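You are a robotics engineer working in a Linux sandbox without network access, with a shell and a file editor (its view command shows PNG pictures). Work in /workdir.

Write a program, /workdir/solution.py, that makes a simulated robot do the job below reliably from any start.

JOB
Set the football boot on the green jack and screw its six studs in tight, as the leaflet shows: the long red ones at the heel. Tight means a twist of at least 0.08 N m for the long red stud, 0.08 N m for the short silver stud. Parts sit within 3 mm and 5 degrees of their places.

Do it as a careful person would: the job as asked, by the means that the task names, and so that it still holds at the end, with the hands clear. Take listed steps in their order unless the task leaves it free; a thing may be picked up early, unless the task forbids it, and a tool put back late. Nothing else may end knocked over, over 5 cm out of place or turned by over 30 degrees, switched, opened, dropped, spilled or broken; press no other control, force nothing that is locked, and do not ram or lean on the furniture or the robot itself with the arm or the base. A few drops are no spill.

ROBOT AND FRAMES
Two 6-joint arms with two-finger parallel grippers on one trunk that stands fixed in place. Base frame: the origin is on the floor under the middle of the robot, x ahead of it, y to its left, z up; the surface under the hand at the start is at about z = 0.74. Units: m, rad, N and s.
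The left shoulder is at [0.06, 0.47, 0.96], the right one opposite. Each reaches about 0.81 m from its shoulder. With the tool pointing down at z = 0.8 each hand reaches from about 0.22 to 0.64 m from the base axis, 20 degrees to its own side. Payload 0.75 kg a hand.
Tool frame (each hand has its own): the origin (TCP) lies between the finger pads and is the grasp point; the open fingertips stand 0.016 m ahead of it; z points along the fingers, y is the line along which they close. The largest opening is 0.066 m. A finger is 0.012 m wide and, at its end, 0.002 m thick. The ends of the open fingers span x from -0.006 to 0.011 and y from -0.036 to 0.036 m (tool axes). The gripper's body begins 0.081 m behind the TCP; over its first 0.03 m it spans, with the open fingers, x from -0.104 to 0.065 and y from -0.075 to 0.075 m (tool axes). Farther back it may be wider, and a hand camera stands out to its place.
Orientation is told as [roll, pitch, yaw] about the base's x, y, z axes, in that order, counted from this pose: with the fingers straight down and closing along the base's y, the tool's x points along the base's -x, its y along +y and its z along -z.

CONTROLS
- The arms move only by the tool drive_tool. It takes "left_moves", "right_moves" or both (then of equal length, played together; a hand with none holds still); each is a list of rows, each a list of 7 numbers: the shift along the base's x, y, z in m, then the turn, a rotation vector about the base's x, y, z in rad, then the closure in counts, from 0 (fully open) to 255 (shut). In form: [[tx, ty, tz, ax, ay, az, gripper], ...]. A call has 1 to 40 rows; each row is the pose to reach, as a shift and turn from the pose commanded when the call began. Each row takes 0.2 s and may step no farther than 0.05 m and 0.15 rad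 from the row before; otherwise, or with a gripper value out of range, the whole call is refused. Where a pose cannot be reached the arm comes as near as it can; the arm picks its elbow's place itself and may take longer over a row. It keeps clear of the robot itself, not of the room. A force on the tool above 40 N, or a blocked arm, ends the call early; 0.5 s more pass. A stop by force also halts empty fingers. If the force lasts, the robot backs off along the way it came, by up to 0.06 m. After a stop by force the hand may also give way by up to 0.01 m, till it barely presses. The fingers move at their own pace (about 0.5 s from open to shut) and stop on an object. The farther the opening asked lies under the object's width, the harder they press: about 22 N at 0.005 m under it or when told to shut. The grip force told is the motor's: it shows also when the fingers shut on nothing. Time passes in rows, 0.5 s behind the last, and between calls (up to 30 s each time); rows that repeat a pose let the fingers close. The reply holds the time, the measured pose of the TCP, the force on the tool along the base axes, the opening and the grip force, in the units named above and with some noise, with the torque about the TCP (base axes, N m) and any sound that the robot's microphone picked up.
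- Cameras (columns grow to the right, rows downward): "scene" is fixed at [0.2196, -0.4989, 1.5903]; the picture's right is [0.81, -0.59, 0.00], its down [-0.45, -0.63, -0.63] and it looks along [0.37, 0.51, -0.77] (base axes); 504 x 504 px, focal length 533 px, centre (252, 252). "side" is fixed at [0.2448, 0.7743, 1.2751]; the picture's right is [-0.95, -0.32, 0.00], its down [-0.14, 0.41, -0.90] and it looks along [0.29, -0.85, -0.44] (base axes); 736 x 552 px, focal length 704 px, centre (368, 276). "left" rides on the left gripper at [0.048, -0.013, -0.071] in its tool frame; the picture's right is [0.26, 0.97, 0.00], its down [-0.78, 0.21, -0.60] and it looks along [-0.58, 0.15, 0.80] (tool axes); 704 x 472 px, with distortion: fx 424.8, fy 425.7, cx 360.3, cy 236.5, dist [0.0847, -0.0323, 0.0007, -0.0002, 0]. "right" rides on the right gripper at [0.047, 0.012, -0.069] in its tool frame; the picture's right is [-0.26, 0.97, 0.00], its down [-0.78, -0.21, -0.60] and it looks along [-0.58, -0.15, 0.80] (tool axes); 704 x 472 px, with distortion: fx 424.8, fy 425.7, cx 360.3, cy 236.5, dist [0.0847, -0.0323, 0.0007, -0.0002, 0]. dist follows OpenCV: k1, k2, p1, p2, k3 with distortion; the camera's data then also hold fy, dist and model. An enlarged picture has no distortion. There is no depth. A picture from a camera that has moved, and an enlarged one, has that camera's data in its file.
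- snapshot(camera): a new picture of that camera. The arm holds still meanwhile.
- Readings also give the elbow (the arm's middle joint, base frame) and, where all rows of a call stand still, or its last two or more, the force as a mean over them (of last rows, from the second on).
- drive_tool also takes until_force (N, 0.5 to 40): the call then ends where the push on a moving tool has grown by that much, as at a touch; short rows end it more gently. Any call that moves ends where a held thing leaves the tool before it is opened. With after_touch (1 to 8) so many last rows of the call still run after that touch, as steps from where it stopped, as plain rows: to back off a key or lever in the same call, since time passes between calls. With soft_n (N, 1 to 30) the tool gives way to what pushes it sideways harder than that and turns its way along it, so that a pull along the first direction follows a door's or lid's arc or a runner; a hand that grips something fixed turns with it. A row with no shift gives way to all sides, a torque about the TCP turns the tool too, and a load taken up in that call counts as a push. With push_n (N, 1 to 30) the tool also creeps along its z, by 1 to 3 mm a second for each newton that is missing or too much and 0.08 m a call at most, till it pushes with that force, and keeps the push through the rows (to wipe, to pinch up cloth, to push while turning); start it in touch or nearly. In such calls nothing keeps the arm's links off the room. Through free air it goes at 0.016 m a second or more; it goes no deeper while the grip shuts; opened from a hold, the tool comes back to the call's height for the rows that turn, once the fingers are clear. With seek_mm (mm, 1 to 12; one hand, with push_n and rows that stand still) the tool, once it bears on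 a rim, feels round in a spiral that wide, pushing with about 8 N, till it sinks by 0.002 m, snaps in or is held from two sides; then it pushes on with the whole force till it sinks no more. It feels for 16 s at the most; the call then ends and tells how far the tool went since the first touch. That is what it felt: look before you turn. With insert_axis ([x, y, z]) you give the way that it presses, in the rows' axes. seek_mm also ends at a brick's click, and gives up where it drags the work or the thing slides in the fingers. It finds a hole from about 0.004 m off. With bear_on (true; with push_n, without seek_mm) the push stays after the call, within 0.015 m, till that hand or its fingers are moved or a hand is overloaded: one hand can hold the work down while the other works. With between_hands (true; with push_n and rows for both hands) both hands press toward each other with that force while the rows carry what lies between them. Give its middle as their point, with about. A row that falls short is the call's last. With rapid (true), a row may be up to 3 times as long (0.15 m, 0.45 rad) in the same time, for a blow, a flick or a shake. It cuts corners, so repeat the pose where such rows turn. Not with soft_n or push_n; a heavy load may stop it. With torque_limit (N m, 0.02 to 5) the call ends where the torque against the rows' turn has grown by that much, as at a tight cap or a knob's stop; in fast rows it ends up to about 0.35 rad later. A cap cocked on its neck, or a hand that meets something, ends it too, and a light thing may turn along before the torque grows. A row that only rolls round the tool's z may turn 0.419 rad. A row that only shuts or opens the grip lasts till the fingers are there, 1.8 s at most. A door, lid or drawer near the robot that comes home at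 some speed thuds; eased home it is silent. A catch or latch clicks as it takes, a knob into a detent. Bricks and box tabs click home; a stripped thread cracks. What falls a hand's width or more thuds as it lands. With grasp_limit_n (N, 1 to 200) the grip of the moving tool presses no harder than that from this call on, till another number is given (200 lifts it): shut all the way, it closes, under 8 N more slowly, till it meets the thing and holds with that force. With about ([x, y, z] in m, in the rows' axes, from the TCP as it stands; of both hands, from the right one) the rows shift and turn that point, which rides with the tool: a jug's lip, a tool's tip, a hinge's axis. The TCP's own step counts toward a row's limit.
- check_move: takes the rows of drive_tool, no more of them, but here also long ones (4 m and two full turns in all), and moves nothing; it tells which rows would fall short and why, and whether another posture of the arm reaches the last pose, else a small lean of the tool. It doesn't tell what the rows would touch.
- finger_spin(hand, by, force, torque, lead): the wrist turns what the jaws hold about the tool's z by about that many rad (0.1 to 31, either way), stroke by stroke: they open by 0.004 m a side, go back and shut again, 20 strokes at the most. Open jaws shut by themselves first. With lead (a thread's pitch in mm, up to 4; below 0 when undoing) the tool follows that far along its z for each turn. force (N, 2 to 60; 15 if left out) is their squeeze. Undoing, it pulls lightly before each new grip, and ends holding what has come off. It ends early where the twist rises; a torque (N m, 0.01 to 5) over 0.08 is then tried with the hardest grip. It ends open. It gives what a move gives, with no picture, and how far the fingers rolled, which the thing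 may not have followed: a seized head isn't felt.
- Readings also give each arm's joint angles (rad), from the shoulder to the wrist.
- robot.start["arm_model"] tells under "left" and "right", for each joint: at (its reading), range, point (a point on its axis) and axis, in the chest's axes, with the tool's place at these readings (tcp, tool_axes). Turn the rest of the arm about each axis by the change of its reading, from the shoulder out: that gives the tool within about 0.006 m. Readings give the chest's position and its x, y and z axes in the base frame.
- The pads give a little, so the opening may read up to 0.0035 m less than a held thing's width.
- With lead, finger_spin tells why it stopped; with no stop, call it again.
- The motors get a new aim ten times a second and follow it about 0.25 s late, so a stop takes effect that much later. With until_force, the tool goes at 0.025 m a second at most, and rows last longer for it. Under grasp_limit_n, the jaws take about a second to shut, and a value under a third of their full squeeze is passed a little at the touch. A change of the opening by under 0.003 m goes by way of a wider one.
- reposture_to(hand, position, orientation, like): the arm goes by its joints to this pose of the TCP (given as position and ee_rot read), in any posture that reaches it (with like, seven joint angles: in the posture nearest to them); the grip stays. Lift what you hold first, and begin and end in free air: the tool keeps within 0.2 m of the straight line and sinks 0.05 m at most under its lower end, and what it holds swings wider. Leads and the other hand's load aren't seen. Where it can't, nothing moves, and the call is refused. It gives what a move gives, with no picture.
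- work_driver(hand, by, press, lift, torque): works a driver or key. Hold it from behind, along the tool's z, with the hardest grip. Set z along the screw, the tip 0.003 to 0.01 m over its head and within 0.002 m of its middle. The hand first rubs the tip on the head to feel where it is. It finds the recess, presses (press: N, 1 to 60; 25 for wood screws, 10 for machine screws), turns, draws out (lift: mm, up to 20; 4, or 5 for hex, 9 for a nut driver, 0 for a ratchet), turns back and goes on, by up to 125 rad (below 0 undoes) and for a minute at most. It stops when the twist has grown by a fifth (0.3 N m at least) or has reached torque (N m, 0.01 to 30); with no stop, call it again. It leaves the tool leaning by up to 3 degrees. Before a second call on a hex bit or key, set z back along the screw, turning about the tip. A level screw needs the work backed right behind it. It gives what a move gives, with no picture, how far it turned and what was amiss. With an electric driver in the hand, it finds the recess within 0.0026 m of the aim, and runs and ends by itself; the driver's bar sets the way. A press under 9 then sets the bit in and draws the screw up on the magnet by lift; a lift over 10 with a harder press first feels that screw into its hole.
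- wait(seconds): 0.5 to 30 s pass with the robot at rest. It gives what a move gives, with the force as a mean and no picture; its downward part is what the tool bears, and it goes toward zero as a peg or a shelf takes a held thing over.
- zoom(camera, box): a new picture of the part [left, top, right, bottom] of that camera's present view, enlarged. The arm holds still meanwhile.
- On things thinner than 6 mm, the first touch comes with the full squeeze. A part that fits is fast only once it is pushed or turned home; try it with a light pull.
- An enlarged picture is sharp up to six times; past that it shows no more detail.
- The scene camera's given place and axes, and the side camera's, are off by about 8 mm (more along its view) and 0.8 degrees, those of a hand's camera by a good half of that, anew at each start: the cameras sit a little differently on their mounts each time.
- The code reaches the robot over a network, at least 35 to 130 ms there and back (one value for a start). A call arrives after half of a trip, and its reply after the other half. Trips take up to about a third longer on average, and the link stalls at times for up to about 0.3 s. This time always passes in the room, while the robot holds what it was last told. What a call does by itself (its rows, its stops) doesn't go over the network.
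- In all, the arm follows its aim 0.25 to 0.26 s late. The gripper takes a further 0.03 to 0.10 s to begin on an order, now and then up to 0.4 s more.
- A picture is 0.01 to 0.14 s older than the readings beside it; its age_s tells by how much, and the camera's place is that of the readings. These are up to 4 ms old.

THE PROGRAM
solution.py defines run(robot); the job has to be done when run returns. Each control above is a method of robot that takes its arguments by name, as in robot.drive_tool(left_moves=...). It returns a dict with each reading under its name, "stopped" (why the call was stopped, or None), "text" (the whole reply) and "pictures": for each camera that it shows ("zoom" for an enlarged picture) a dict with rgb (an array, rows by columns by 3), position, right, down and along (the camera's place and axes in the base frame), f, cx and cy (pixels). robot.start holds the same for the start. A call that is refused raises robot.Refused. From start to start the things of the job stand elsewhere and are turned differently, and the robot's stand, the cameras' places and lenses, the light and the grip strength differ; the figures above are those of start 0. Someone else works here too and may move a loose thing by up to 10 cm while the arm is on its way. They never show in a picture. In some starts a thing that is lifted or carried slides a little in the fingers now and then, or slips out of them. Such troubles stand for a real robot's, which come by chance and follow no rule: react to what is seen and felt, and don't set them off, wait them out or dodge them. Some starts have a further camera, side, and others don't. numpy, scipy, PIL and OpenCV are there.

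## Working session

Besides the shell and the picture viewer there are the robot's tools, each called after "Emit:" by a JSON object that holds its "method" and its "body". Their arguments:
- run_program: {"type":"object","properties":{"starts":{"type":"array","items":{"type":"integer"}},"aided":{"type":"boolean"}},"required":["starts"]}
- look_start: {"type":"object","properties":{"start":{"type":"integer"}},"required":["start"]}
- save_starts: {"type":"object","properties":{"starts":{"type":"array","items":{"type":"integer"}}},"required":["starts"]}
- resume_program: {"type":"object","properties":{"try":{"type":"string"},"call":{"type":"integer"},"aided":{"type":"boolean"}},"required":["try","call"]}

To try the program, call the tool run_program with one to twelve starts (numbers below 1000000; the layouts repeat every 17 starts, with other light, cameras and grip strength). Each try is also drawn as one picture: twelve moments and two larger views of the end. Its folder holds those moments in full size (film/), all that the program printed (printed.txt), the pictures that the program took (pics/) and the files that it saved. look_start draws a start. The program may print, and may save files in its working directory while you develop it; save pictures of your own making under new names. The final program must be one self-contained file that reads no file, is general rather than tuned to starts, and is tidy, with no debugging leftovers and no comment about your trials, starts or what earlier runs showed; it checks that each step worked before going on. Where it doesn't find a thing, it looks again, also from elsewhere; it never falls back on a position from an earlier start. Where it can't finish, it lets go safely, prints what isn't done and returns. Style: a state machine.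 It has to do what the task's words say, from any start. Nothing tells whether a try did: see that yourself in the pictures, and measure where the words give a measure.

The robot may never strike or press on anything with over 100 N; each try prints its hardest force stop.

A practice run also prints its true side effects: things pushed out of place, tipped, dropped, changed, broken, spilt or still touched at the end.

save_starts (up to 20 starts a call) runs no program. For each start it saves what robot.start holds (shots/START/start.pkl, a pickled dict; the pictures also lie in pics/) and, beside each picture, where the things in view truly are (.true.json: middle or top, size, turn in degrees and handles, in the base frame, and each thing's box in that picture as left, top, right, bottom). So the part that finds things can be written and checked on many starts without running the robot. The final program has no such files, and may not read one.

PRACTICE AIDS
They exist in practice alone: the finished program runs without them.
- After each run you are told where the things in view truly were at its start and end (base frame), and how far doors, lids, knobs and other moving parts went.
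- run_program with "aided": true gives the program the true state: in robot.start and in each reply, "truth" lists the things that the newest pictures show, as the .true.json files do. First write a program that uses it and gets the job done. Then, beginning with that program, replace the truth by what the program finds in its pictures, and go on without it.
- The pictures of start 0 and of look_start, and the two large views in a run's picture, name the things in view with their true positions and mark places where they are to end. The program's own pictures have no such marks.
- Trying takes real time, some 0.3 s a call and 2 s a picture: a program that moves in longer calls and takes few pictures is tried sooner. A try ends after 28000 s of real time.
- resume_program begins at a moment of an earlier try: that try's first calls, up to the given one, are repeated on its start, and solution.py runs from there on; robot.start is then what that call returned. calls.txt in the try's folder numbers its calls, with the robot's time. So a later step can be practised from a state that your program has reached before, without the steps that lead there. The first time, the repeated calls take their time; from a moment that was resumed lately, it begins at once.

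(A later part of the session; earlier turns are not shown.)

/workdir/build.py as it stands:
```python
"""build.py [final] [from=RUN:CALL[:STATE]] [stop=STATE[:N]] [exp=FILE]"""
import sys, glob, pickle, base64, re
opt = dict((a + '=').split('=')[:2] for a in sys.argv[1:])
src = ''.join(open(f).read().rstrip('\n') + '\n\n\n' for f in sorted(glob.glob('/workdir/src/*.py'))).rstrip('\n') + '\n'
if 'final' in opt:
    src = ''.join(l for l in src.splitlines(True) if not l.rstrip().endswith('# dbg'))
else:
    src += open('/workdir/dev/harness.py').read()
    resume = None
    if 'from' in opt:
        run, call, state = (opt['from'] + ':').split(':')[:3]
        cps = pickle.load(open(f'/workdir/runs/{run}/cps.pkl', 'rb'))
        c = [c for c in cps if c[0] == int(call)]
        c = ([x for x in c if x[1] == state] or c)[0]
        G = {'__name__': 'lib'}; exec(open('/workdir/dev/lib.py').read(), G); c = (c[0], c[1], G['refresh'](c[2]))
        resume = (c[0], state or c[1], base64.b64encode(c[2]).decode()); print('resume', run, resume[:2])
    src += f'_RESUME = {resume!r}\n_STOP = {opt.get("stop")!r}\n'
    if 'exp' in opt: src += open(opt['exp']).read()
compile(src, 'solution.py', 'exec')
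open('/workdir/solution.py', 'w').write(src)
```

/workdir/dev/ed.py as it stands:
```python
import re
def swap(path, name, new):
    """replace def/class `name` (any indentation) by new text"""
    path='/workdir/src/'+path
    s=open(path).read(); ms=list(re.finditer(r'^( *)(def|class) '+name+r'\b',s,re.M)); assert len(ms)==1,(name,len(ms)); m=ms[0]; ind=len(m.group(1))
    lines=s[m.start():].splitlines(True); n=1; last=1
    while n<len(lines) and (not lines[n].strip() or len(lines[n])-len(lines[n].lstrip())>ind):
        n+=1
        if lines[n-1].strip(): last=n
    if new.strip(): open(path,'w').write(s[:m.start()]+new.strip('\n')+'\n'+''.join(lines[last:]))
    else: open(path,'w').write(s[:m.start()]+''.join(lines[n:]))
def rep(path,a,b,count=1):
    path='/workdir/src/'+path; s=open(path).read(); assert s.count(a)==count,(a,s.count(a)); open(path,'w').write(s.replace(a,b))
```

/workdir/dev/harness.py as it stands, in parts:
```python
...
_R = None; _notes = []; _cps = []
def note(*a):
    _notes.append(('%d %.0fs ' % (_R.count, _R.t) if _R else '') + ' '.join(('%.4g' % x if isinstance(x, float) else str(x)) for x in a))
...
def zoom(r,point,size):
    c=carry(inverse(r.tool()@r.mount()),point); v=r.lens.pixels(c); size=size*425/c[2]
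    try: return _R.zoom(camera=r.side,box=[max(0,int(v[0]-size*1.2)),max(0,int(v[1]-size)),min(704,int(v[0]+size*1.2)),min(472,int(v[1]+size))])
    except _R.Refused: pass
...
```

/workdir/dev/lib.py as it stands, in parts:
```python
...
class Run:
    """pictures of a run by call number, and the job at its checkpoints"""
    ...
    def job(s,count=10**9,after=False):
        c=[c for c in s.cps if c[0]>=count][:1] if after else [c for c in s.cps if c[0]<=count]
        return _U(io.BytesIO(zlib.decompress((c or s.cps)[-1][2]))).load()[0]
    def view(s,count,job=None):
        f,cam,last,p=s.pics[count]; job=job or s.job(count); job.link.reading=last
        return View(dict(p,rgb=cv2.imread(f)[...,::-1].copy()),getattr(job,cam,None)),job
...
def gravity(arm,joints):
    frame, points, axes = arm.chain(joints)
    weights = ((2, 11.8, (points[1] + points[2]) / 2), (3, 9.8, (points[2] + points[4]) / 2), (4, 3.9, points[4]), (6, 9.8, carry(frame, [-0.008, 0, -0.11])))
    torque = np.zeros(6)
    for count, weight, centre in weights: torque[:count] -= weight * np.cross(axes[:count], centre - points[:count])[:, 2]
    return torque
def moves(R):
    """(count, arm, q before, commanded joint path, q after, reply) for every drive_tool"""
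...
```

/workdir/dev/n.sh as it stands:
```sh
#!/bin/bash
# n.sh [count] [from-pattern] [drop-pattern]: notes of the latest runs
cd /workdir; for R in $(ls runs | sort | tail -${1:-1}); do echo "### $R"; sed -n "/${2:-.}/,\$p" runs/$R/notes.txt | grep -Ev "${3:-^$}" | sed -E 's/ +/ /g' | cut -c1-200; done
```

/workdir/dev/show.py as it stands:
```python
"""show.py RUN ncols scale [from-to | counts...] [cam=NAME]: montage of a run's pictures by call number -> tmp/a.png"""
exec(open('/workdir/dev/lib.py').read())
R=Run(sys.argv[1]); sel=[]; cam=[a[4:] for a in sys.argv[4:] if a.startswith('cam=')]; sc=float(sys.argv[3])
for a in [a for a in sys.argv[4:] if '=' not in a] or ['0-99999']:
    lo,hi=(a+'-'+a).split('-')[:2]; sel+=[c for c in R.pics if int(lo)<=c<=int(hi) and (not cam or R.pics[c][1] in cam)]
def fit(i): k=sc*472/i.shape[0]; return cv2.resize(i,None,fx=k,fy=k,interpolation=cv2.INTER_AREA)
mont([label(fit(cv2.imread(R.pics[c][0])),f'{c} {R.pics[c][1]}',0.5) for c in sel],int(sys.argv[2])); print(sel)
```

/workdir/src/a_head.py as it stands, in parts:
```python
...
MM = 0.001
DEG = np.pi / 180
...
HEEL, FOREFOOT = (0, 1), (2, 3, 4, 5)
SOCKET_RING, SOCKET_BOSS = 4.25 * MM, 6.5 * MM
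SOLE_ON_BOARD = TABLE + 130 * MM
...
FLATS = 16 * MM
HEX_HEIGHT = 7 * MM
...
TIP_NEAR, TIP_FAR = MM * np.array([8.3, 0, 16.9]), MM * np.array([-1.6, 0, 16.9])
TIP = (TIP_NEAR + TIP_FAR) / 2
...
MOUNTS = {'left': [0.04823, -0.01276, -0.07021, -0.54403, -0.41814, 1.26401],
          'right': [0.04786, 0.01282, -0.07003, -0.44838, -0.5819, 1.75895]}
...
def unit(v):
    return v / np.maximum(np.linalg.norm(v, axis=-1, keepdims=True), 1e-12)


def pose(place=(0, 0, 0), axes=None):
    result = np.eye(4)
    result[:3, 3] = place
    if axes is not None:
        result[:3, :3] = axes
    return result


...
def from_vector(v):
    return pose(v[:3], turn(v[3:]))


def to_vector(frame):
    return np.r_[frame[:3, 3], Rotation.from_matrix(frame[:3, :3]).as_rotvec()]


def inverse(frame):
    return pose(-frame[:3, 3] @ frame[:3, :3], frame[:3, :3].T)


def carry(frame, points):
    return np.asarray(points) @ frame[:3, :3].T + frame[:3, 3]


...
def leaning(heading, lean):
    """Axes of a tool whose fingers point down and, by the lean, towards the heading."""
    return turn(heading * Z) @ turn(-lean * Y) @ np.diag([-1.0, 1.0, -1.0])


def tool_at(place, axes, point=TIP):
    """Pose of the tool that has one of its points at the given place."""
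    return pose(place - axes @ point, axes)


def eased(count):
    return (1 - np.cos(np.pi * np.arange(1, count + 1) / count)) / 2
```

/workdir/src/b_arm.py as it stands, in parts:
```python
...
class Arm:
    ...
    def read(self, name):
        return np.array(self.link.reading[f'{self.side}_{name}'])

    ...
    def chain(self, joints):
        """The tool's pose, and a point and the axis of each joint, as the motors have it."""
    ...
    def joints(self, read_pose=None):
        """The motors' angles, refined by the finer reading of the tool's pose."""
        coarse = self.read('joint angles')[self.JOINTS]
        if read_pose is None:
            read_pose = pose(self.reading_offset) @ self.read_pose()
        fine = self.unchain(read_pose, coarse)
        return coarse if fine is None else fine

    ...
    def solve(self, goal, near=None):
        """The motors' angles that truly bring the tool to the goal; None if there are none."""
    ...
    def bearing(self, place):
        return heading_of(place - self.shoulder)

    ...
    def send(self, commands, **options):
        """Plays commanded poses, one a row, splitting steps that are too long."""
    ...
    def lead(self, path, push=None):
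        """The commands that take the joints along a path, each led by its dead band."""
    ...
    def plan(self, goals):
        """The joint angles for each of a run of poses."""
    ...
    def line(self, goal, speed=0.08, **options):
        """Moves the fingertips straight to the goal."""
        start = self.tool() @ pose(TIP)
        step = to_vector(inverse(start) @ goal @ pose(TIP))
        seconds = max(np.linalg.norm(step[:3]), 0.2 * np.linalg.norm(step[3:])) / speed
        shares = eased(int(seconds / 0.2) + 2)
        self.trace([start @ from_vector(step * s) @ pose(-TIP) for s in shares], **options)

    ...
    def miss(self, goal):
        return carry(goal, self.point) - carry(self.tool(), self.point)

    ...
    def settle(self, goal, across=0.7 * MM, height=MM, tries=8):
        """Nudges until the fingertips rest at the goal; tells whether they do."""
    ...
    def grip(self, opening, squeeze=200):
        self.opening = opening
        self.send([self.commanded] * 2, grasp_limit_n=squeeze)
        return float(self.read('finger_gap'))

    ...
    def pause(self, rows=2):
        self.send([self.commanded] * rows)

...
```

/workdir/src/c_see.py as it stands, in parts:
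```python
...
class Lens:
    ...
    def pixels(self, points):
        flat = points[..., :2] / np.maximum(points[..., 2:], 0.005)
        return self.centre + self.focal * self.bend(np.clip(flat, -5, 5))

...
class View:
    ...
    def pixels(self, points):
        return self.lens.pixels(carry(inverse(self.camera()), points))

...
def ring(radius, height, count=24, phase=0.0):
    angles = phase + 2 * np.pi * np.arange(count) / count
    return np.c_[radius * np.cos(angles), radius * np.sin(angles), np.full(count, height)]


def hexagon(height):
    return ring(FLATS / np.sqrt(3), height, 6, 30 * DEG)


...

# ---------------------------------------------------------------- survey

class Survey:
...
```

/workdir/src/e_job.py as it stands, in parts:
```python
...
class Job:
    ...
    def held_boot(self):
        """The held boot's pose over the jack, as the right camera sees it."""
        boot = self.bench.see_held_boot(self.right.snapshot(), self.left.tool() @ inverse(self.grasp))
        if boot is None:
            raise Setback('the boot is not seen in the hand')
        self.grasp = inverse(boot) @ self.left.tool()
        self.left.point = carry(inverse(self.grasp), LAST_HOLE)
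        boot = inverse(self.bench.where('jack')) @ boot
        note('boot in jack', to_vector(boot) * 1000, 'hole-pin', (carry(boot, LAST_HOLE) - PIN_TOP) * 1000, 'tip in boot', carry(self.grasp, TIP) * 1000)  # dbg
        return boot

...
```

Emit:
{"method": "run_program", "body": {"starts": [1,4,7], "aided": true}}

```text
start 1: the program ran to its end; ended at 43 s after 20 calls; force stops 0; side effects: none; picture: runs/035_start1/film.png
truly, at the start (base frame, m): football boot middle [0.615, 0.272, 0.816], turned 162.0 degrees; long red stud middle [0.462, -0.308, 0.767], turned -79.0 degrees; long red stud middle [0.491, -0.2, 0.767], turned -79.0 degrees; short silver stud middle [0.442, -0.21, 0.764], turned -79.0 degrees; short silver stud middle [0.452, -0.259, 0.764], turned -79.0 degrees; short silver stud middle [0.501, -0.249, 0.764], turned -79.0 degrees; short silver stud middle [0.511, -0.298, 0.764], turned -79.0 degrees; stud block middle [0.477, -0.254, 0.75], turned -79.0 degrees
truly, at the end (base frame, m): football boot middle [0.615, 0.272, 0.816], turned 162.0 degrees; long red stud middle [0.462, -0.308, 0.767], turned -79.0 degrees; long red stud middle [0.491, -0.2, 0.767], turned -79.0 degrees; short silver stud middle [0.442, -0.21, 0.764], turned -79.0 degrees; short silver stud middle [0.452, -0.259, 0.764], turned -79.0 degrees; short silver stud middle [0.501, -0.249, 0.764], turned -79.0 degrees; short silver stud middle [0.511, -0.298, 0.764], turned -79.0 degrees; tack carton middle [0.925, -0.505, 0.762], turned -89.0 degrees; eyelet carton middle [0.925, 0.465, 0.762], turned -92.0 degrees; eyelet carton middle [0.92, 0.38, 0.762], turned -89.0 degrees; tack carton middle [0.92, -0.59, 0.762], turned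 -87.0 degrees; eyelet carton middle [0.92, 0.55, 0.762], turned -87.0 degrees; leaflet middle [0.84, -0.119, 0.873], turned -96.0 degrees; carrying board middle [0.615, 0.271, 0.787], turned 162.0 degrees

start 4: the program ran to its end; ended at 44 s after 20 calls; force stops 0; side effects: none; picture: runs/035_start4/film.png
truly, at the start (base frame, m): football boot middle [0.538, 0.283, 0.816], turned -146.0 degrees; long red stud middle [0.427, -0.353, 0.767], turned -116.0 degrees; long red stud middle [0.516, -0.285, 0.767], turned -116.0 degrees; short silver stud middle [0.471, -0.263, 0.764], turned -116.0 degrees; short silver stud middle [0.449, -0.308, 0.764], turned -116.0 degrees; short silver stud middle [0.494, -0.33, 0.764], turned -116.0 degrees; short silver stud middle [0.472, -0.375, 0.764], turned -116.0 degrees; stud block middle [0.472, -0.319, 0.75], turned -116.0 degrees; carrying board middle [0.538, 0.283, 0.787], turned -146.0 degrees
truly, at the end (base frame, m): football boot middle [0.538, 0.283, 0.816], turned -146.0 degrees; long red stud middle [0.427, -0.353, 0.767], turned -116.0 degrees; long red stud middle [0.516, -0.285, 0.767], turned -116.0 degrees; short silver stud middle [0.471, -0.263, 0.764], turned -116.0 degrees; short silver stud middle [0.449, -0.308, 0.764], turned -116.0 degrees; short silver stud middle [0.494, -0.33, 0.764], turned -116.0 degrees; short silver stud middle [0.472, -0.375, 0.764], turned -116.0 degrees; tack carton middle [0.92, -0.42, 0.762], turned -94.0 degrees; tack carton middle [0.925, -0.505, 0.762], turned -89.0 degrees; eyelet carton middle [0.925, 0.465, 0.762], turned -92.0 degrees; eyelet carton middle [0.92, 0.38, 0.762], turned -89.0 degrees; eyelet carton middle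 [0.92, 0.55, 0.762], turned -87.0 degrees; tack carton middle [0.92, -0.59, 0.762], turned -87.0 degrees; leaflet middle [0.807, 0.092, 0.873], turned -77.0 degrees

start 7: the program ran to its end; ended at 43 s after 20 calls; force stops 0; side effects: none; picture: runs/035_start7/film.png
truly, at the start (base frame, m): football boot middle [0.612, 0.259, 0.816], turned -167.0 degrees; long red stud middle [0.511, -0.374, 0.767], turned -78.0 degrees; long red stud middle [0.54, -0.266, 0.767], turned -78.0 degrees; short silver stud middle [0.491, -0.276, 0.764], turned -78.0 degrees; short silver stud middle [0.501, -0.325, 0.764], turned -78.0 degrees; short silver stud middle [0.55, -0.315, 0.764], turned -78.0 degrees; short silver stud middle [0.56, -0.364, 0.764], turned -78.0 degrees; stud block middle [0.526, -0.32, 0.75], turned -78.0 degrees
truly, at the end (base frame, m): football boot middle [0.612, 0.259, 0.816], turned -167.0 degrees; long red stud middle [0.511, -0.374, 0.767], turned -78.0 degrees; long red stud middle [0.54, -0.266, 0.767], turned -78.0 degrees; short silver stud middle [0.491, -0.276, 0.764], turned -78.0 degrees; short silver stud middle [0.501, -0.325, 0.764], turned -78.0 degrees; short silver stud middle [0.55, -0.315, 0.764], turned -78.0 degrees; short silver stud middle [0.56, -0.364, 0.764], turned -78.0 degrees; tack carton middle [0.92, -0.42, 0.762], turned -94.0 degrees; eyelet carton middle [0.925, 0.465, 0.762], turned -92.0 degrees; eyelet carton middle [0.92, 0.38, 0.762], turned -89.0 degrees; tack carton middle [0.925, -0.505, 0.762], turned -89.0 degrees; eyelet carton middle [0.92, 0.55, 0.762], turned -87.0 degrees; tack carton middle [0.92, -0.59, 0.762], turned -87.0 degrees; leaflet middle [0.774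, -0.109, 0.873], turned -86.0 degrees; carrying board middle [0.612, 0.259, 0.787], turned -167.0 degrees; stud block middle [0.526, -0.32, 0.75], turned -78.0 degrees
```

```bash
cd /workdir && dev/n.sh 3
```

```text
### 035_start1
0 0s ===== done
11 23s left G14.1 dq-49 e-10/-43 G14.4 dq-47 e-9/-45 G14.6 dq-52 e-12/-40
20 43s right G14.1 dq-50 e-5/-41 G14.3 dq-54 e-7/-38 G14.6 dq-44 e-12/-49
### 035_start4
0 0s ===== done
11 24s left G14.1 dq-49 e-6/-42 G14.3 dq-49 e-11/-43 G14.6 dq-45 e-8/-48
20 44s right G14.1 dq-50 e-9/-42 G14.3 dq-51 e-10/-41 G14.6 dq-46 e-6/-46
### 035_start7
0 0s ===== done
11 23s left G14.1 dq-50 e-9/-42 G14.4 dq-46 e-13/-46 G14.6 dq-48 e-8/-45
20 43s right G14.2 dq-45 e-12/-47 G14.4 dq-43 e-8/-49 G14.6 dq-48 e-10/-44
```

```bash
cd /workdir && cat > tmp/t1.py <<'E'
exec(open('/workdir/dev/lib.py').read())
D=[[] for _ in range(6)]
for n in sorted(os.listdir('runs')):
    if not n.startswith(('033','013','026','024','035')): continue
    R=Run(n)
    for count,a,q0,qc,q1,r in moves(R):
        if r['stopped'] or len(qc)<7: continue
        L=r[a.side+'_grasp_force']>5 and r[a.side+'_finger_gap']>.05; G=gravity(a,q1); fr,p,ax=a.chain(q1); lev=np.cross(ax,carry(fr,TIP)-p)[:,2]*L
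        if L and (G[1]>12.5 and count>0 and fr[2,3]<0.935): continue
        for j in range(6):
            d=qc[-1][j]-qc[-5][j]; s=np.sign(d)
            if abs(d)>0.002 and s*(q1[j]-q0[j])>0.03 and not (j==1 and L and G[1]>12.5 and s<0): D[j].append((s,G[j],lev[j],(qc[-1]-q1)[j]*1000,hash(n[4:]+a.side)%9973,a.side=='left'))
for j in range(6):
    d=np.array(D[j]); s,G,lev,e,g,lf=d.T; ok=abs(e)<70; A=np.c_[s,s*abs(G),G,lev,s*abs(lev),np.ones(len(s))][ok]; e=e[ok]; x=np.linalg.solve(A.T@A+np.diag([0,.3,.3,.003,.03,3]),A.T@e); res=e-A@x
    gs=[(res[g[ok]==k].mean(),(res*s[ok])[g[ok]==k].mean()) for k in set(g) if (g[ok]==k).sum()>8]
    print(j+1,len(e),(lev!=0).sum(),'band,band|G|,G,lever,band|lever|,const',x,'|G|%.2f lev %.2f'%(abs(G).mean(),abs(lev[lev!=0]).mean()),'sd %.1f'%res.std(),'group sd',np.std(gs,axis=0))
E
python tmp/t1.py
```

```text
1 261 0 band,band|G|,G,lever,band|lever|,const [ 2.72  0.    0.    0.    0.   -0.62] |G|0.00 lev nan sd 3.0 group sd [1.56 1.24]
2 326 28 band,band|G|,G,lever,band|lever|,const [ 4.59  0.89 -1.87 21.47  9.48  1.26] |G|9.73 lev 0.57 sd 3.9 group sd [1.73 0.69]
3 310 18 band,band|G|,G,lever,band|lever|,const [ 8.89 -0.27 -1.35 23.44  2.34 -1.15] |G|5.62 lev 0.39 sd 6.9 group sd [3.95 1.81]
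4 235 29 band,band|G|,G,lever,band|lever|,const [ 2.03  3.63 -7.79 72.01  0.37  0.17] |G|0.23 lev 0.09 sd 8.6 group sd [1.34 2.  ]
5 313 26 band,band|G|,G,lever,band|lever|,const [ 3.69 -0.35 -5.06 27.37 17.26  0.6 ] |G|0.20 lev 0.07 sd 4.1 group sd [1.27 1.39]
6 424 29 band,band|G|,G,lever,band|lever|,const [  3.48   3.41 -12.55 -36.57   2.43   0.03] |G|0.01 lev 0.00 sd 7.3 group sd [1.84 1.87]/workdir/tmp/t1.py:16: RuntimeWarning: Mean of empty slice.
  print(j+1,len(e),(lev!=0).sum(),'band,band|G|,G,lever,band|lever|,const',x,'|G|%.2f lev %.2f'%(abs(G).mean(),abs(lev[lev!=0]).mean()),'sd %.1f'%res.std(),'group sd',np.std(gs,axis=0))
numpy/_core/_methods.py:144: RuntimeWarning: invalid value encountered in scalar divide
  ret = ret.dtype.type(ret / rcount)
```

```bash
cd /workdir && for s in 3 4 6 7 9 10; do echo "# $s"; grep -E "boot in jack|roll|== feel" runs/033_start$s/notes.txt | sed -E 's/ +/ /g; s/tip in boot.*//; s/boot in jack//' | awk '/roll/{printf "%s %s ", $4,$6; next}{print}' | cut -c1-120; done
```

```text
# 3
48 82s  [ 0.58 -0.34 214.66 39.14 3.76 -17.38] hole-pin [-1.22 3.97 35.33] 
0 0.5689 50 84s  [ -0.54 -2.57 195.84 42.3 10.41 -3.03] hole-pin [-1.92 2.08 16.27] 
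0 0.5669 55 91s  [ 1.88 -2.73 184.25 45.56 16.72 -5.26] hole-pin [-0.38 2.28 4.43] 
55 91s ===== feel_for_pin
57 99s  [ 2.46 -1.61 175.2 28.99 22.53 5.59] hole-pin [ 0.45 1.55 -3.32] 
59 104s  [ 2.37 -0.06 159.23 5.59 33.71 21.34] hole-pin [ 0.47 0.52 -17.39] 
# 4
192 323s  [ -0.38 0.23 216.6 118.41 44.86 -8.18] hole-pin [-6.05 13.59 31.57] 
0 0.5706 194 326s  [ 0.86 -12.52 194.75 110.98 -4.34 -8.24] hole-pin [ 0.72 -0.05 10.11] 
0 0.5697 199 333s  [ 0.61 -11.4 188.94 112.39 10. 4.27] hole-pin [-0.18 1.23 4.21] 
199 333s ===== feel_for_pin
201 341s  [ 1.71 -11.3 180.3 116.03 11.78 8.08] hole-pin [ 1. 1.76 -4.69] 
203 346s  [ 3.12 -6.15 165.41 69.7 34.16 20.61] hole-pin [ 0.96 1.55 -16.22] 
205 351s  [ 3.72 -2.74 162.34 34.91 53.64 28.83] hole-pin [ 0.17 1.02 -16.57] 
207 356s  [ 3.74 0.03 160.18 9.26 64.71 43.47] hole-pin [ 0.28 0.96 -16.66] 
# 6
124 230s  [ 1.66 -1.52 216.4 138.4 57.64 -13.29] hole-pin [-5.86 14.21 30.11] 
2 0.5714 126 233s  [ 2.13 -14.24 187.49 120.97 20.18 -0.59] hole-pin [-0.19 -0.61 2.18] 
2 0.5713 131 239s  [ 3.43 -11.65 189.73 113.25 34.32 -3.36] hole-pin [-0.68 1.09 5. ] 
131 239s ===== feel_for_pin
133 248s  [ 4.17 -11.05 177.06 108.7 30.76 -3.73] hole-pin [ 0.44 1.15 -7.36] 
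135 253s  [ 7.08 -4.27 162.8 42.16 56.34 0.19] hole-pin [ 0.92 0.36 -16.6 ] 
137 258s  [ 5.86 -1.5 160.56 16.07 66.36 19.13] hole-pin [ 0.21 0.19 -16.76] 
# 7
45 74s  [ 1.86 0.85 216.51 49.93 79.11 35.58] hole-pin [-4.01 6.24 36.56] 
2 0.5693 47 76s  [ 2.78 -4.31 202.24 54.38 45.38 0.6 ] hole-pin [-2.17 1.68 21.85] 
1 0.57 52 83s  [ 1.73 -5.52 187.91 55.87 16.44 3.03] hole-pin [0.16 0.64 7.3 ] 
52 83s ===== feel_for_pin
54 91s  [ 2.15 -5.67 173.36 59.92 14.99 1.21] hole-pin [ 0.59 0.94 -7.56] 
56 96s  [ 3.43 -1. 159.93 12.93 30.46 2.02] hole-pin [ 0.29 0.4 -17.28] 
# 9
46 75s  [ 0.51 1.27 214.94 44.55 12.79 -18.58] hole-pin [-2.38 6.19 35.21] 
1 0.5714 48 78s  [ 1.68 -2.52 188.72 40.33 13.19 -9.32] hole-pin [-0.51 1.91 9.3 ] 
1 0.5699 50 80s  [ 1.41 -2.62 185.83 41.02 16.4 -4.53] hole-pin [-0.75 1.88 6.37] 
50 80s ===== feel_for_pin
52 88s  [ 1.04 -2.54 176.08 37.61 13.99 11.17] hole-pin [ 0.4 1.58 -3.13] 
54 93s  [ 1.66 -0.62 160.77 11.19 22.09 17.53] hole-pin [ 0.7 0.58 -16.33] 
56 98s  [ 2.04 1.16 159.79 -2.4 28.85 22.55] hole-pin [ 0.78 0.89 -16.2 ] 
# 10
71 127s  [ -0.42 1.6 217.2 90.16 57.27 -3.52] hole-pin [-7.07 11.66 34.22] 
2 0.5716 73 130s  [ 3.66 -8.39 182.99 72.64 18.73 3.92] hole-pin [ 1.89 -0.34 1.12] 
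2 0.5716 78 137s  [ 2.93 -5.99 188.65 73.89 32.89 3.39] hole-pin [-0.45 2.2 6.73] 
78 137s ===== feel_for_pin
80 146s  [ 2.3 -4.52 176.84 51.94 33.51 20.29] hole-pin [ 0.22 1.18 -3.45] 
82 150s  [ 1.6 -1.46 160.44 13.69 42.72 34.09] hole-pin [ -0.26 -0.01 -16.83] 
```

```bash
cd /workdir
cat > tmp/x1.py <<'E'
def experiment(job):
    a,r,b=job.left,job.right,job.bench
    S=job.S; r.point=TIP_NEAR; r.trim*=0.3; r.extra_band*=0
    def G(psi,h,o=0): return tool_at(S+h*MM*Z+o,leaning(r.bearing(S)+psi*DEG,42*DEG),TIP_NEAR)
    def w(t):
        zoom(a,S+0.006*Z,0.018); zoom(r,S+0.006*Z,0.018)
        note(t,-r.miss(G(0,0))*1000,'gap',r.read('finger_gap')*1000,[(t['centre'],t['yaw'],t['tilt']) for t in _R.truth if t['centre'][2]>.8 and 'lea' not in t['name']])
    def sweep(p0,p1,h,n,push=None): r.send(r.lead(r.plan([G(p0+(p1-p0)*s,h) for s in [0,*eased(n)]]),push)[0])
    w('start'); r.grip(0.026); r.pause(5); w('opened'); r.grip(0); r.line(G(30,13),0.01); w('lifted')
    r.settle(G(30,9),.5*MM,2*MM); w('over'); r.line(G(30,3),0.005,free=False); w('down')
    sweep(30,0,4,6); w('turned 30'); r.line(G(0,9),0.01,free=False); w('pulled'); r.line(G(0,4),0.01,free=False); sweep(0,40,4,8); r.line(G(40,12),0.01,free=False); w('undone pulled')
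E
python build.py from=027_start0:147 exp=tmp/x1.py
```

```text
resume 027_start0 (147, 'done')
```

Emit:
{"method": "resume_program", "body": {"try": "027_start0", "call": 147, "aided": true}}

```text
start 0: the program ran to its end; ended at 275 s after 34 calls; force stops 0; side effects: boot stud is still touched; picture: runs/036_start0/film.png
truly, at the start (base frame, m): football boot middle [0.568, 0.277, 0.816], turned -147.0 degrees; long red stud middle [0.53, -0.338, 0.767], turned -119.0 degrees; long red stud middle [0.622, -0.274, 0.767], turned -119.0 degrees; short silver stud middle [0.579, -0.25, 0.764], turned -119.0 degrees; short silver stud middle [0.554, -0.294, 0.764], turned -119.0 degrees; short silver stud middle [0.598, -0.318, 0.764], turned -119.0 degrees; short silver stud middle [0.574, -0.362, 0.764], turned -119.0 degrees; stud block middle [0.576, -0.306, 0.75], turned -119.0 degrees; carrying board middle [0.568, 0.277, 0.787], turned -147.0 degrees
truly, at the end (base frame, m): football boot middle [0.56, -0.02, 0.844], turned -180.0 degrees; long red stud middle [0.53, -0.338, 0.767], turned -119.0 degrees; long red stud middle [0.622, -0.274, 0.767], turned -119.0 degrees; short silver stud middle [0.579, -0.25, 0.764], turned -119.0 degrees; short silver stud middle [0.587, -0.05, 0.906], turned -130.0 degrees; short silver stud middle [0.598, -0.318, 0.764], turned -119.0 degrees; short silver stud middle [0.574, -0.362, 0.764], turned -119.0 degrees; leaflet middle [0.839, -0.111, 0.873], turned -97.0 degrees; stud block middle [0.576, -0.306, 0.75], turned -119.0 degrees; carrying board middle [0.568, 0.277, 0.787], turned -147.0 degrees
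```

```bash
cd /workdir; dev/n.sh 1 | cut -c1-160; python dev/show.py 036_start0 4 0.68
```

```text
### 036_start0
147 241s ===== run
149 241s start [ 1.59 -0.04 8.41] gap 14.9 [([0.56, -0.02, 0.844], 179.0, 2), ([0.588, -0.048, 0.905], -141.0, 1)]
153 244s opened [1.33 0.25 8.88] gap 26 [([0.56, -0.02, 0.844], 180.0, 0), ([0.585, -0.047, 0.906], -140.0, 0)]
157 248s lifted [ 2.82 0.94 20.1 ] gap 15.2 [([0.559, -0.02, 0.844], 180.0, 0), ([0.589, -0.047, 0.917], -138.0, 1)]
158 250s nudge [ -2.82 -0.94 -11.1 ] step [ 3.47 0. 31.99 0. -22.33 0. ] short [ -2.24 -2.48 20.55 11.4 -4.83 -14.24]
159 252s nudge [-2.29 -1.76 -5.41] step [ 0. 0. 13.2 0. 0. 0. ] short [-0.08 -0.68 9.12 3.36 -2.15 -3.14]
160 253s nudge [-1.26 -0.79 -2.83] step [0. 0. 6.87 0. 0. 0. ] short [-0.6 0.36 5.72 3.98 1.22 -2.84]
161 255s nudge [-1.3 -0.52 -2.4 ] step [ -4.96 0. 10.63 25.23 0. -25.22] short [-1.52 -0.84 10.19 5.25 -4.44 -9.99]
162 256s nudge [-0.55 -1.06 -2.88] step [ 0. 0. 8.28 0. -4.92 0. ] short [-0.41 1.73 7.41 1.38 -4.91 -2.3 ]
163 258s nudge [-0.37 -1.05 -3.57] step [ 0. -0. 10.49 0. -7.9 0. ] short [-0.24 -0.98 4.7 0.75 -0.31 -2.38]
164 259s nudge [-0.67 -0.66 -1.16] step [ 0. -0. 3.18 0. 0. -7.82] short [-0.37 -1.41 5.33 2.93 -3.54 5.47]
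165 261s nudge [-0.45 -0.51 -0.56] step [-0.81 0. 0. 0. 3.99 8.28] short [-1.07 1.88 0.44 3.9 -4.11 -1.71]
167 261s over [-0.88 -0.05 9.97] gap 14.9 [([0.56, -0.021, 0.844], 180.0, 0), ([0.586, -0.048, 0.906], -138.0, 0)]
170 264s down [3.45 0.4 7.72] gap 14.9 [([0.56, -0.02, 0.844], 178.0, 3), ([0.59, -0.048, 0.905], -139.0, 2)]
173 266s turned 30 [ 3.2 -0.55 8.1 ] gap 14.9 [([0.56, -0.02, 0.844], 178.0, 3), ([0.589, -0.048, 0.904], -170.0, 3)]
176 268s pulled [ 0.62 -0.1 8.76] gap 14.9 [([0.56, -0.02, 0.844], 179.0, 2), ([0.587, -0.048, 0.905], -169.0, 2)]
181 275s undone pulled [ 0.63 -0.47 10. ] gap 14.9 [([0.56, -0.02, 0.844], -180.0, 0), ([0.587, -0.05, 0.906], -130.0, 4)]
[148, 149, 152, 153, 156, 157, 166, 167, 169, 170, 172, 173, 175, 176, 180, 181]
```

View /workdir/tmp/a.png

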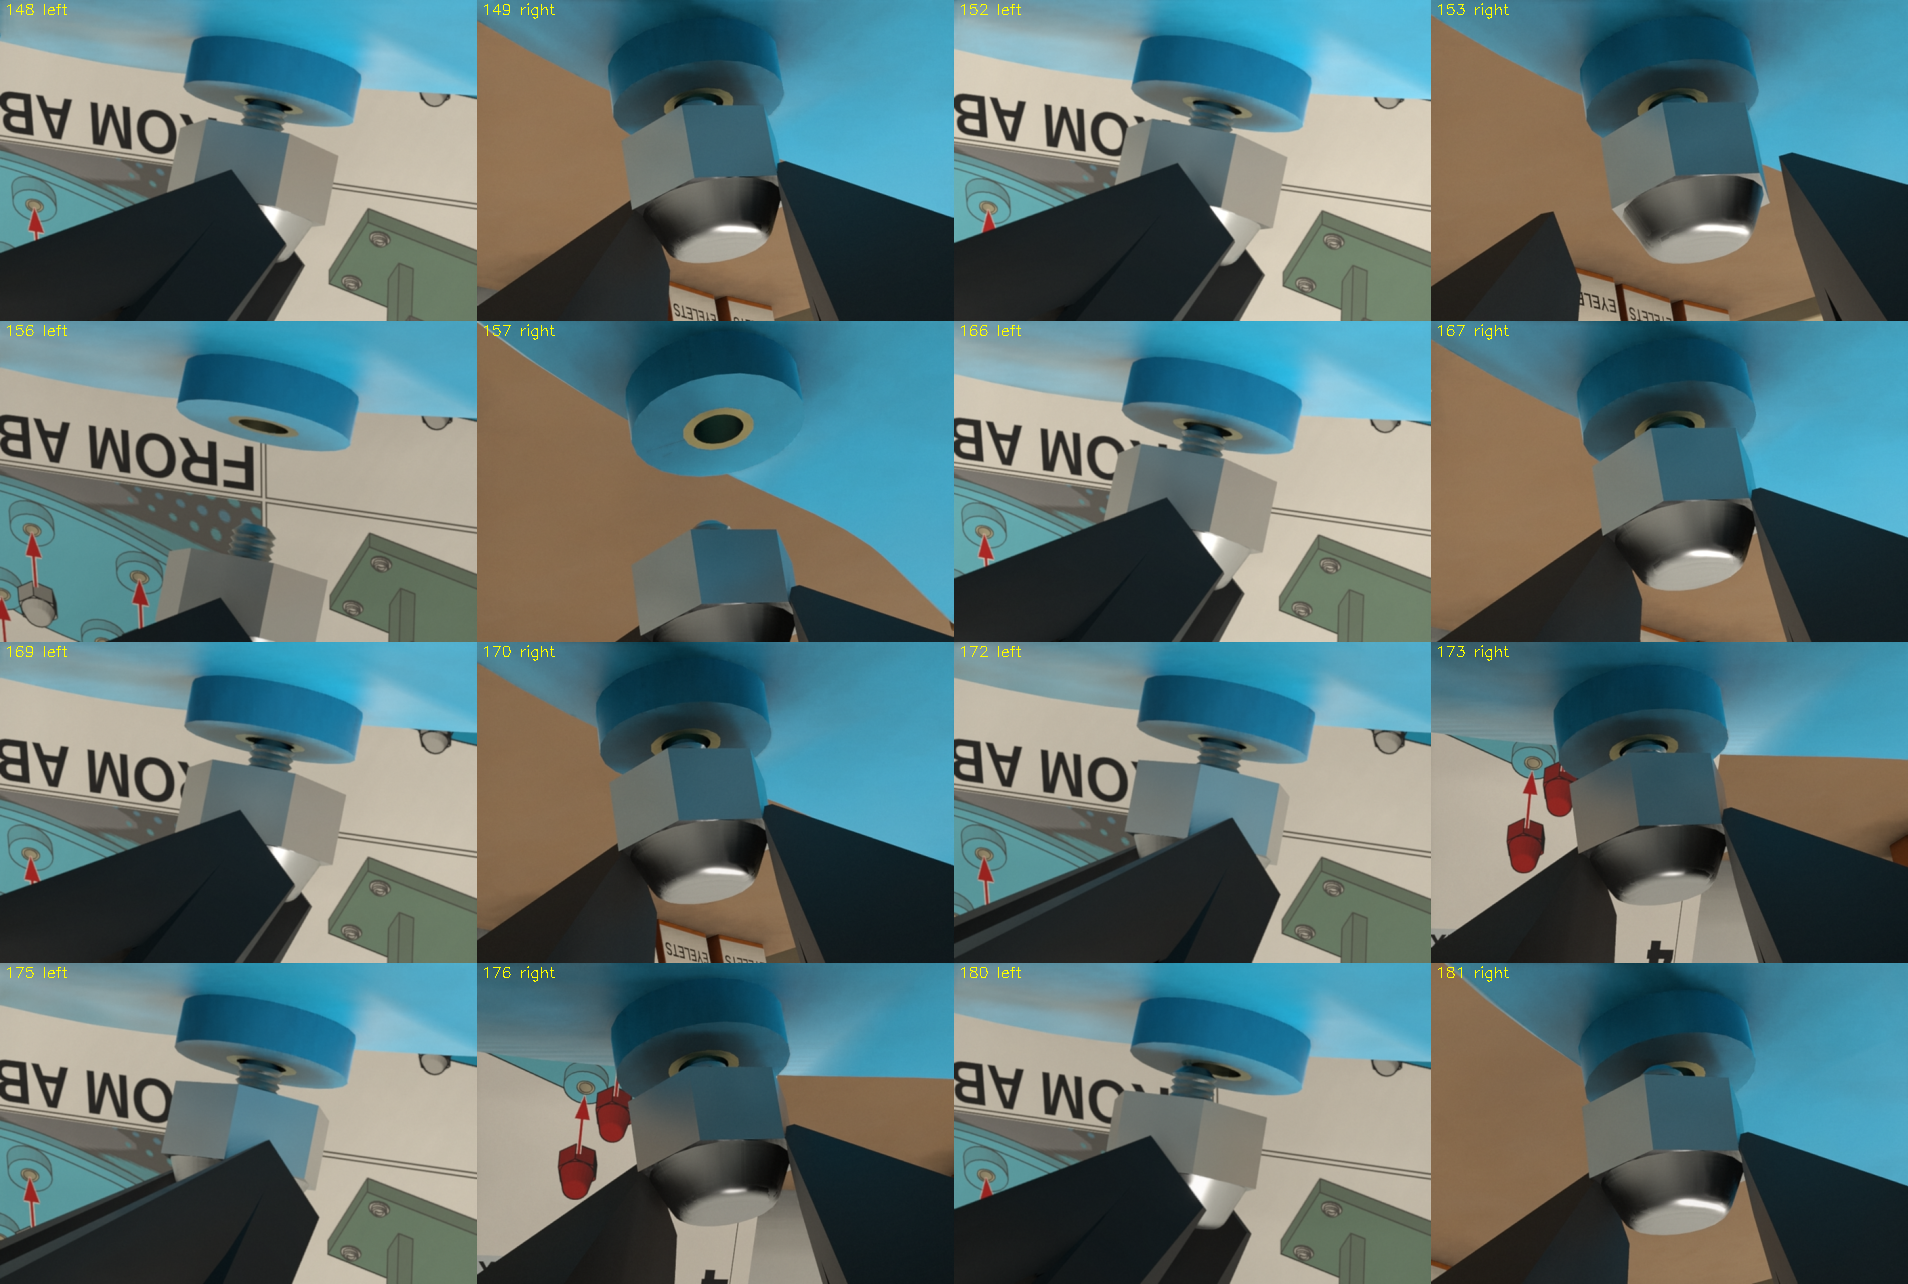

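```bash
cd /workdir
cat > tmp/e.py <<'E'
exec(open('/workdir/dev/ed.py').read())
rep('c_see.py','''# ---------------------------------------------------------------- survey
''','''def edge_field(rgb):
    """Each pixel's edge as a complex number: twice the edge's angle, and a size that levels off at 1."""
    shade = np.sqrt(cv2.GaussianBlur(rgb, (0, 0), 1.0) + 8)
    slope = (cv2.Sobel(shade, cv2.CV_32F, 1, 0) + 1j * cv2.Sobel(shade, cv2.CV_32F, 0, 1)) / 8
    power = (np.abs(slope) ** 2).sum(2)
    field = -(slope ** 2).sum(2) / (ndimage.maximum_filter(power, 5) + 6 * np.median(power) + 0.002)
    return ndimage.gaussian_filter(field, 1.5)


def lay_edges(field, view, edges, reach):
    """The shift in pixels that best lays edges (short lines, as pairs of points) on a field, and its score."""
    ends = view.pixels(edges)
    along = (ends[:, 1] - ends[:, 0]) @ [1, 1j]
    margin = int(reach)
    padded = np.pad(field, margin)
    score = np.zeros((2 * margin + 1,) * 2)
    for (column, row), way in zip(ends.mean(1).astype(int), along.conj() ** 2 / np.abs(along)):
        if 0 <= row < field.shape[0] and 0 <= column < field.shape[1]:
            score += (way * padded[row:row + len(score), column:column + len(score)]).real
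    best = np.unravel_index(score.argmax(), score.shape)
    return np.array(best[::-1]) - margin, score.max() / np.abs(along).sum()


def arc(points, keep=True):
    """The edges of a closed line that are to be kept."""
    return np.stack([points, np.roll(points, -1, 0)], 1)[keep & np.ones(len(points), bool)]


def stretch_of(start, end, count=10):
    return arc(np.linspace(start, end, count + 1))[:-1]


def socket_edges(eye):
    """The edges of a socket that show from the eye even under a stud."""
    near = ring(1, 0, 48) @ unit(eye * [1, 1, 0])
    return np.vstack([arc(ring(SOCKET_BORE, 0, 48), near > -0.3), arc(ring(SOCKET_RING, 0, 48), near > -0.3),
                      arc(ring(BOSS_RADIUS, 0, 48), near > -0.1)[::2]])


def stud_edges(eye):
    """The edges of a stud's hexagon and shank that face the eye."""
    corners, edges = hexagon(0), []
    facing = (corners + np.roll(corners, -1, 0)) @ unit(eye * [1, 1, 0]) > 0.15 * FLATS
    for k, corner in enumerate(corners):
        if facing[k]:
            edges.append(stretch_of(corner, corners[(k + 1) % 6]))
        if facing[k] or facing[k - 1]:
            edges.append(stretch_of(corner, corner + HEX_HEIGHT * Z))
    return np.vstack(edges)


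# ---------------------------------------------------------------- survey
''')
rep('a_head.py','SOCKET_RING, SOCKET_BOSS = 4.25 * MM, 6.5 * MM','SOCKET_BORE, SOCKET_RING, SOCKET_BOSS, BOSS_RADIUS = 2.8 * MM, 4.0 * MM, 6.5 * MM, 10 * MM')
E
python tmp/e.py; cat > tmp/t1.py <<'E'
exec(open('/workdir/dev/lib.py').read())
R=Run('036_start0')
for c in (156,157):
    v,job=R.view(c); F=edge_field(v.rgb); print(v.lens.focal,v.lens.centre,v.lens.size,to_vector(inverse(v.told)@v.arm.chain(v.joints)[0]@from_vector(MOUNTS[v.arm.side]))*1000,v.joints-v.arm.joints())
    S=pose(job.S); out=[]
    for r in np.r_[np.arange(2.4,4.5,.1),np.arange(9.4,10.8,.1)]:
        sh,s=lay_edges(F,v,carry(S,arc(ring(r*MM,0,48))),30); out.append('%.1f:%.2f%s'%(r,s,sh) if s>.35 else '')
    print(*out)
E
python tmp/t1.py
```

```text
[2176. 2176.] [516.5 465.8] [704 474] [ 0.  0. -0. -0.  0.  0.] [ 0. -0.  0. -0. -0.  0.]
2.4:0.50[19 -6] 2.5:0.55[18 -6] 2.6:0.57[18 -6] 2.7:0.58[17 -6] 2.8:0.57[18 -6] 2.9:0.52[18 -6] 3.0:0.49[14 -7] 3.1:0.50[ 7 -9] 3.2:0.50[ 9 -8] 3.3:0.49[ 9 -8] 3.4:0.47[ 9 -8] 3.5:0.44[ 9 -8] 3.6:0.41[27 -4] 3.7:0.40[20 -7] 3.8:0.40[18 -7] 3.9:0.41[18 -6] 4.0:0.42[17 -6] 4.1:0.40[17 -6] 4.2:0.39[ 23 -23] 4.3:0.39[ 28 -22] 4.4:0.37[ 12 -25] 9.4:0.41[12 -8] 9.5:0.45[17 -7] 9.6:0.49[17 -7] 9.7:0.54[17 -7] 9.8:0.56[17 -7] 9.9:0.55[17 -7] 10.0:0.51[16 -7] 10.1:0.49[16 -7] 10.2:0.44[20 -6] 10.3:0.39[12 -8]     
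[1440.5 1440.5] [378.  683.9] [704 474] [ 0. -0. -0.  0. -0. -0.] [ 0. -0.  0.  0. -0. -0.]
 2.5:0.36[10  1] 2.6:0.46[15  0] 2.7:0.56[14  0] 2.8:0.53[15  0] 2.9:0.42[14  0]   3.2:0.37[15  6] 3.3:0.41[17  5] 3.4:0.41[13 -5] 3.5:0.39[14 -5]  3.7:0.35[18 -1] 3.8:0.46[15  0] 3.9:0.59[14  0] 4.0:0.63[14  0] 4.1:0.55[14  1] 4.2:0.41[12  1]     9.6:0.41[13  0] 9.7:0.51[14  0] 9.8:0.50[14  0] 9.9:0.42[16  0]         
```

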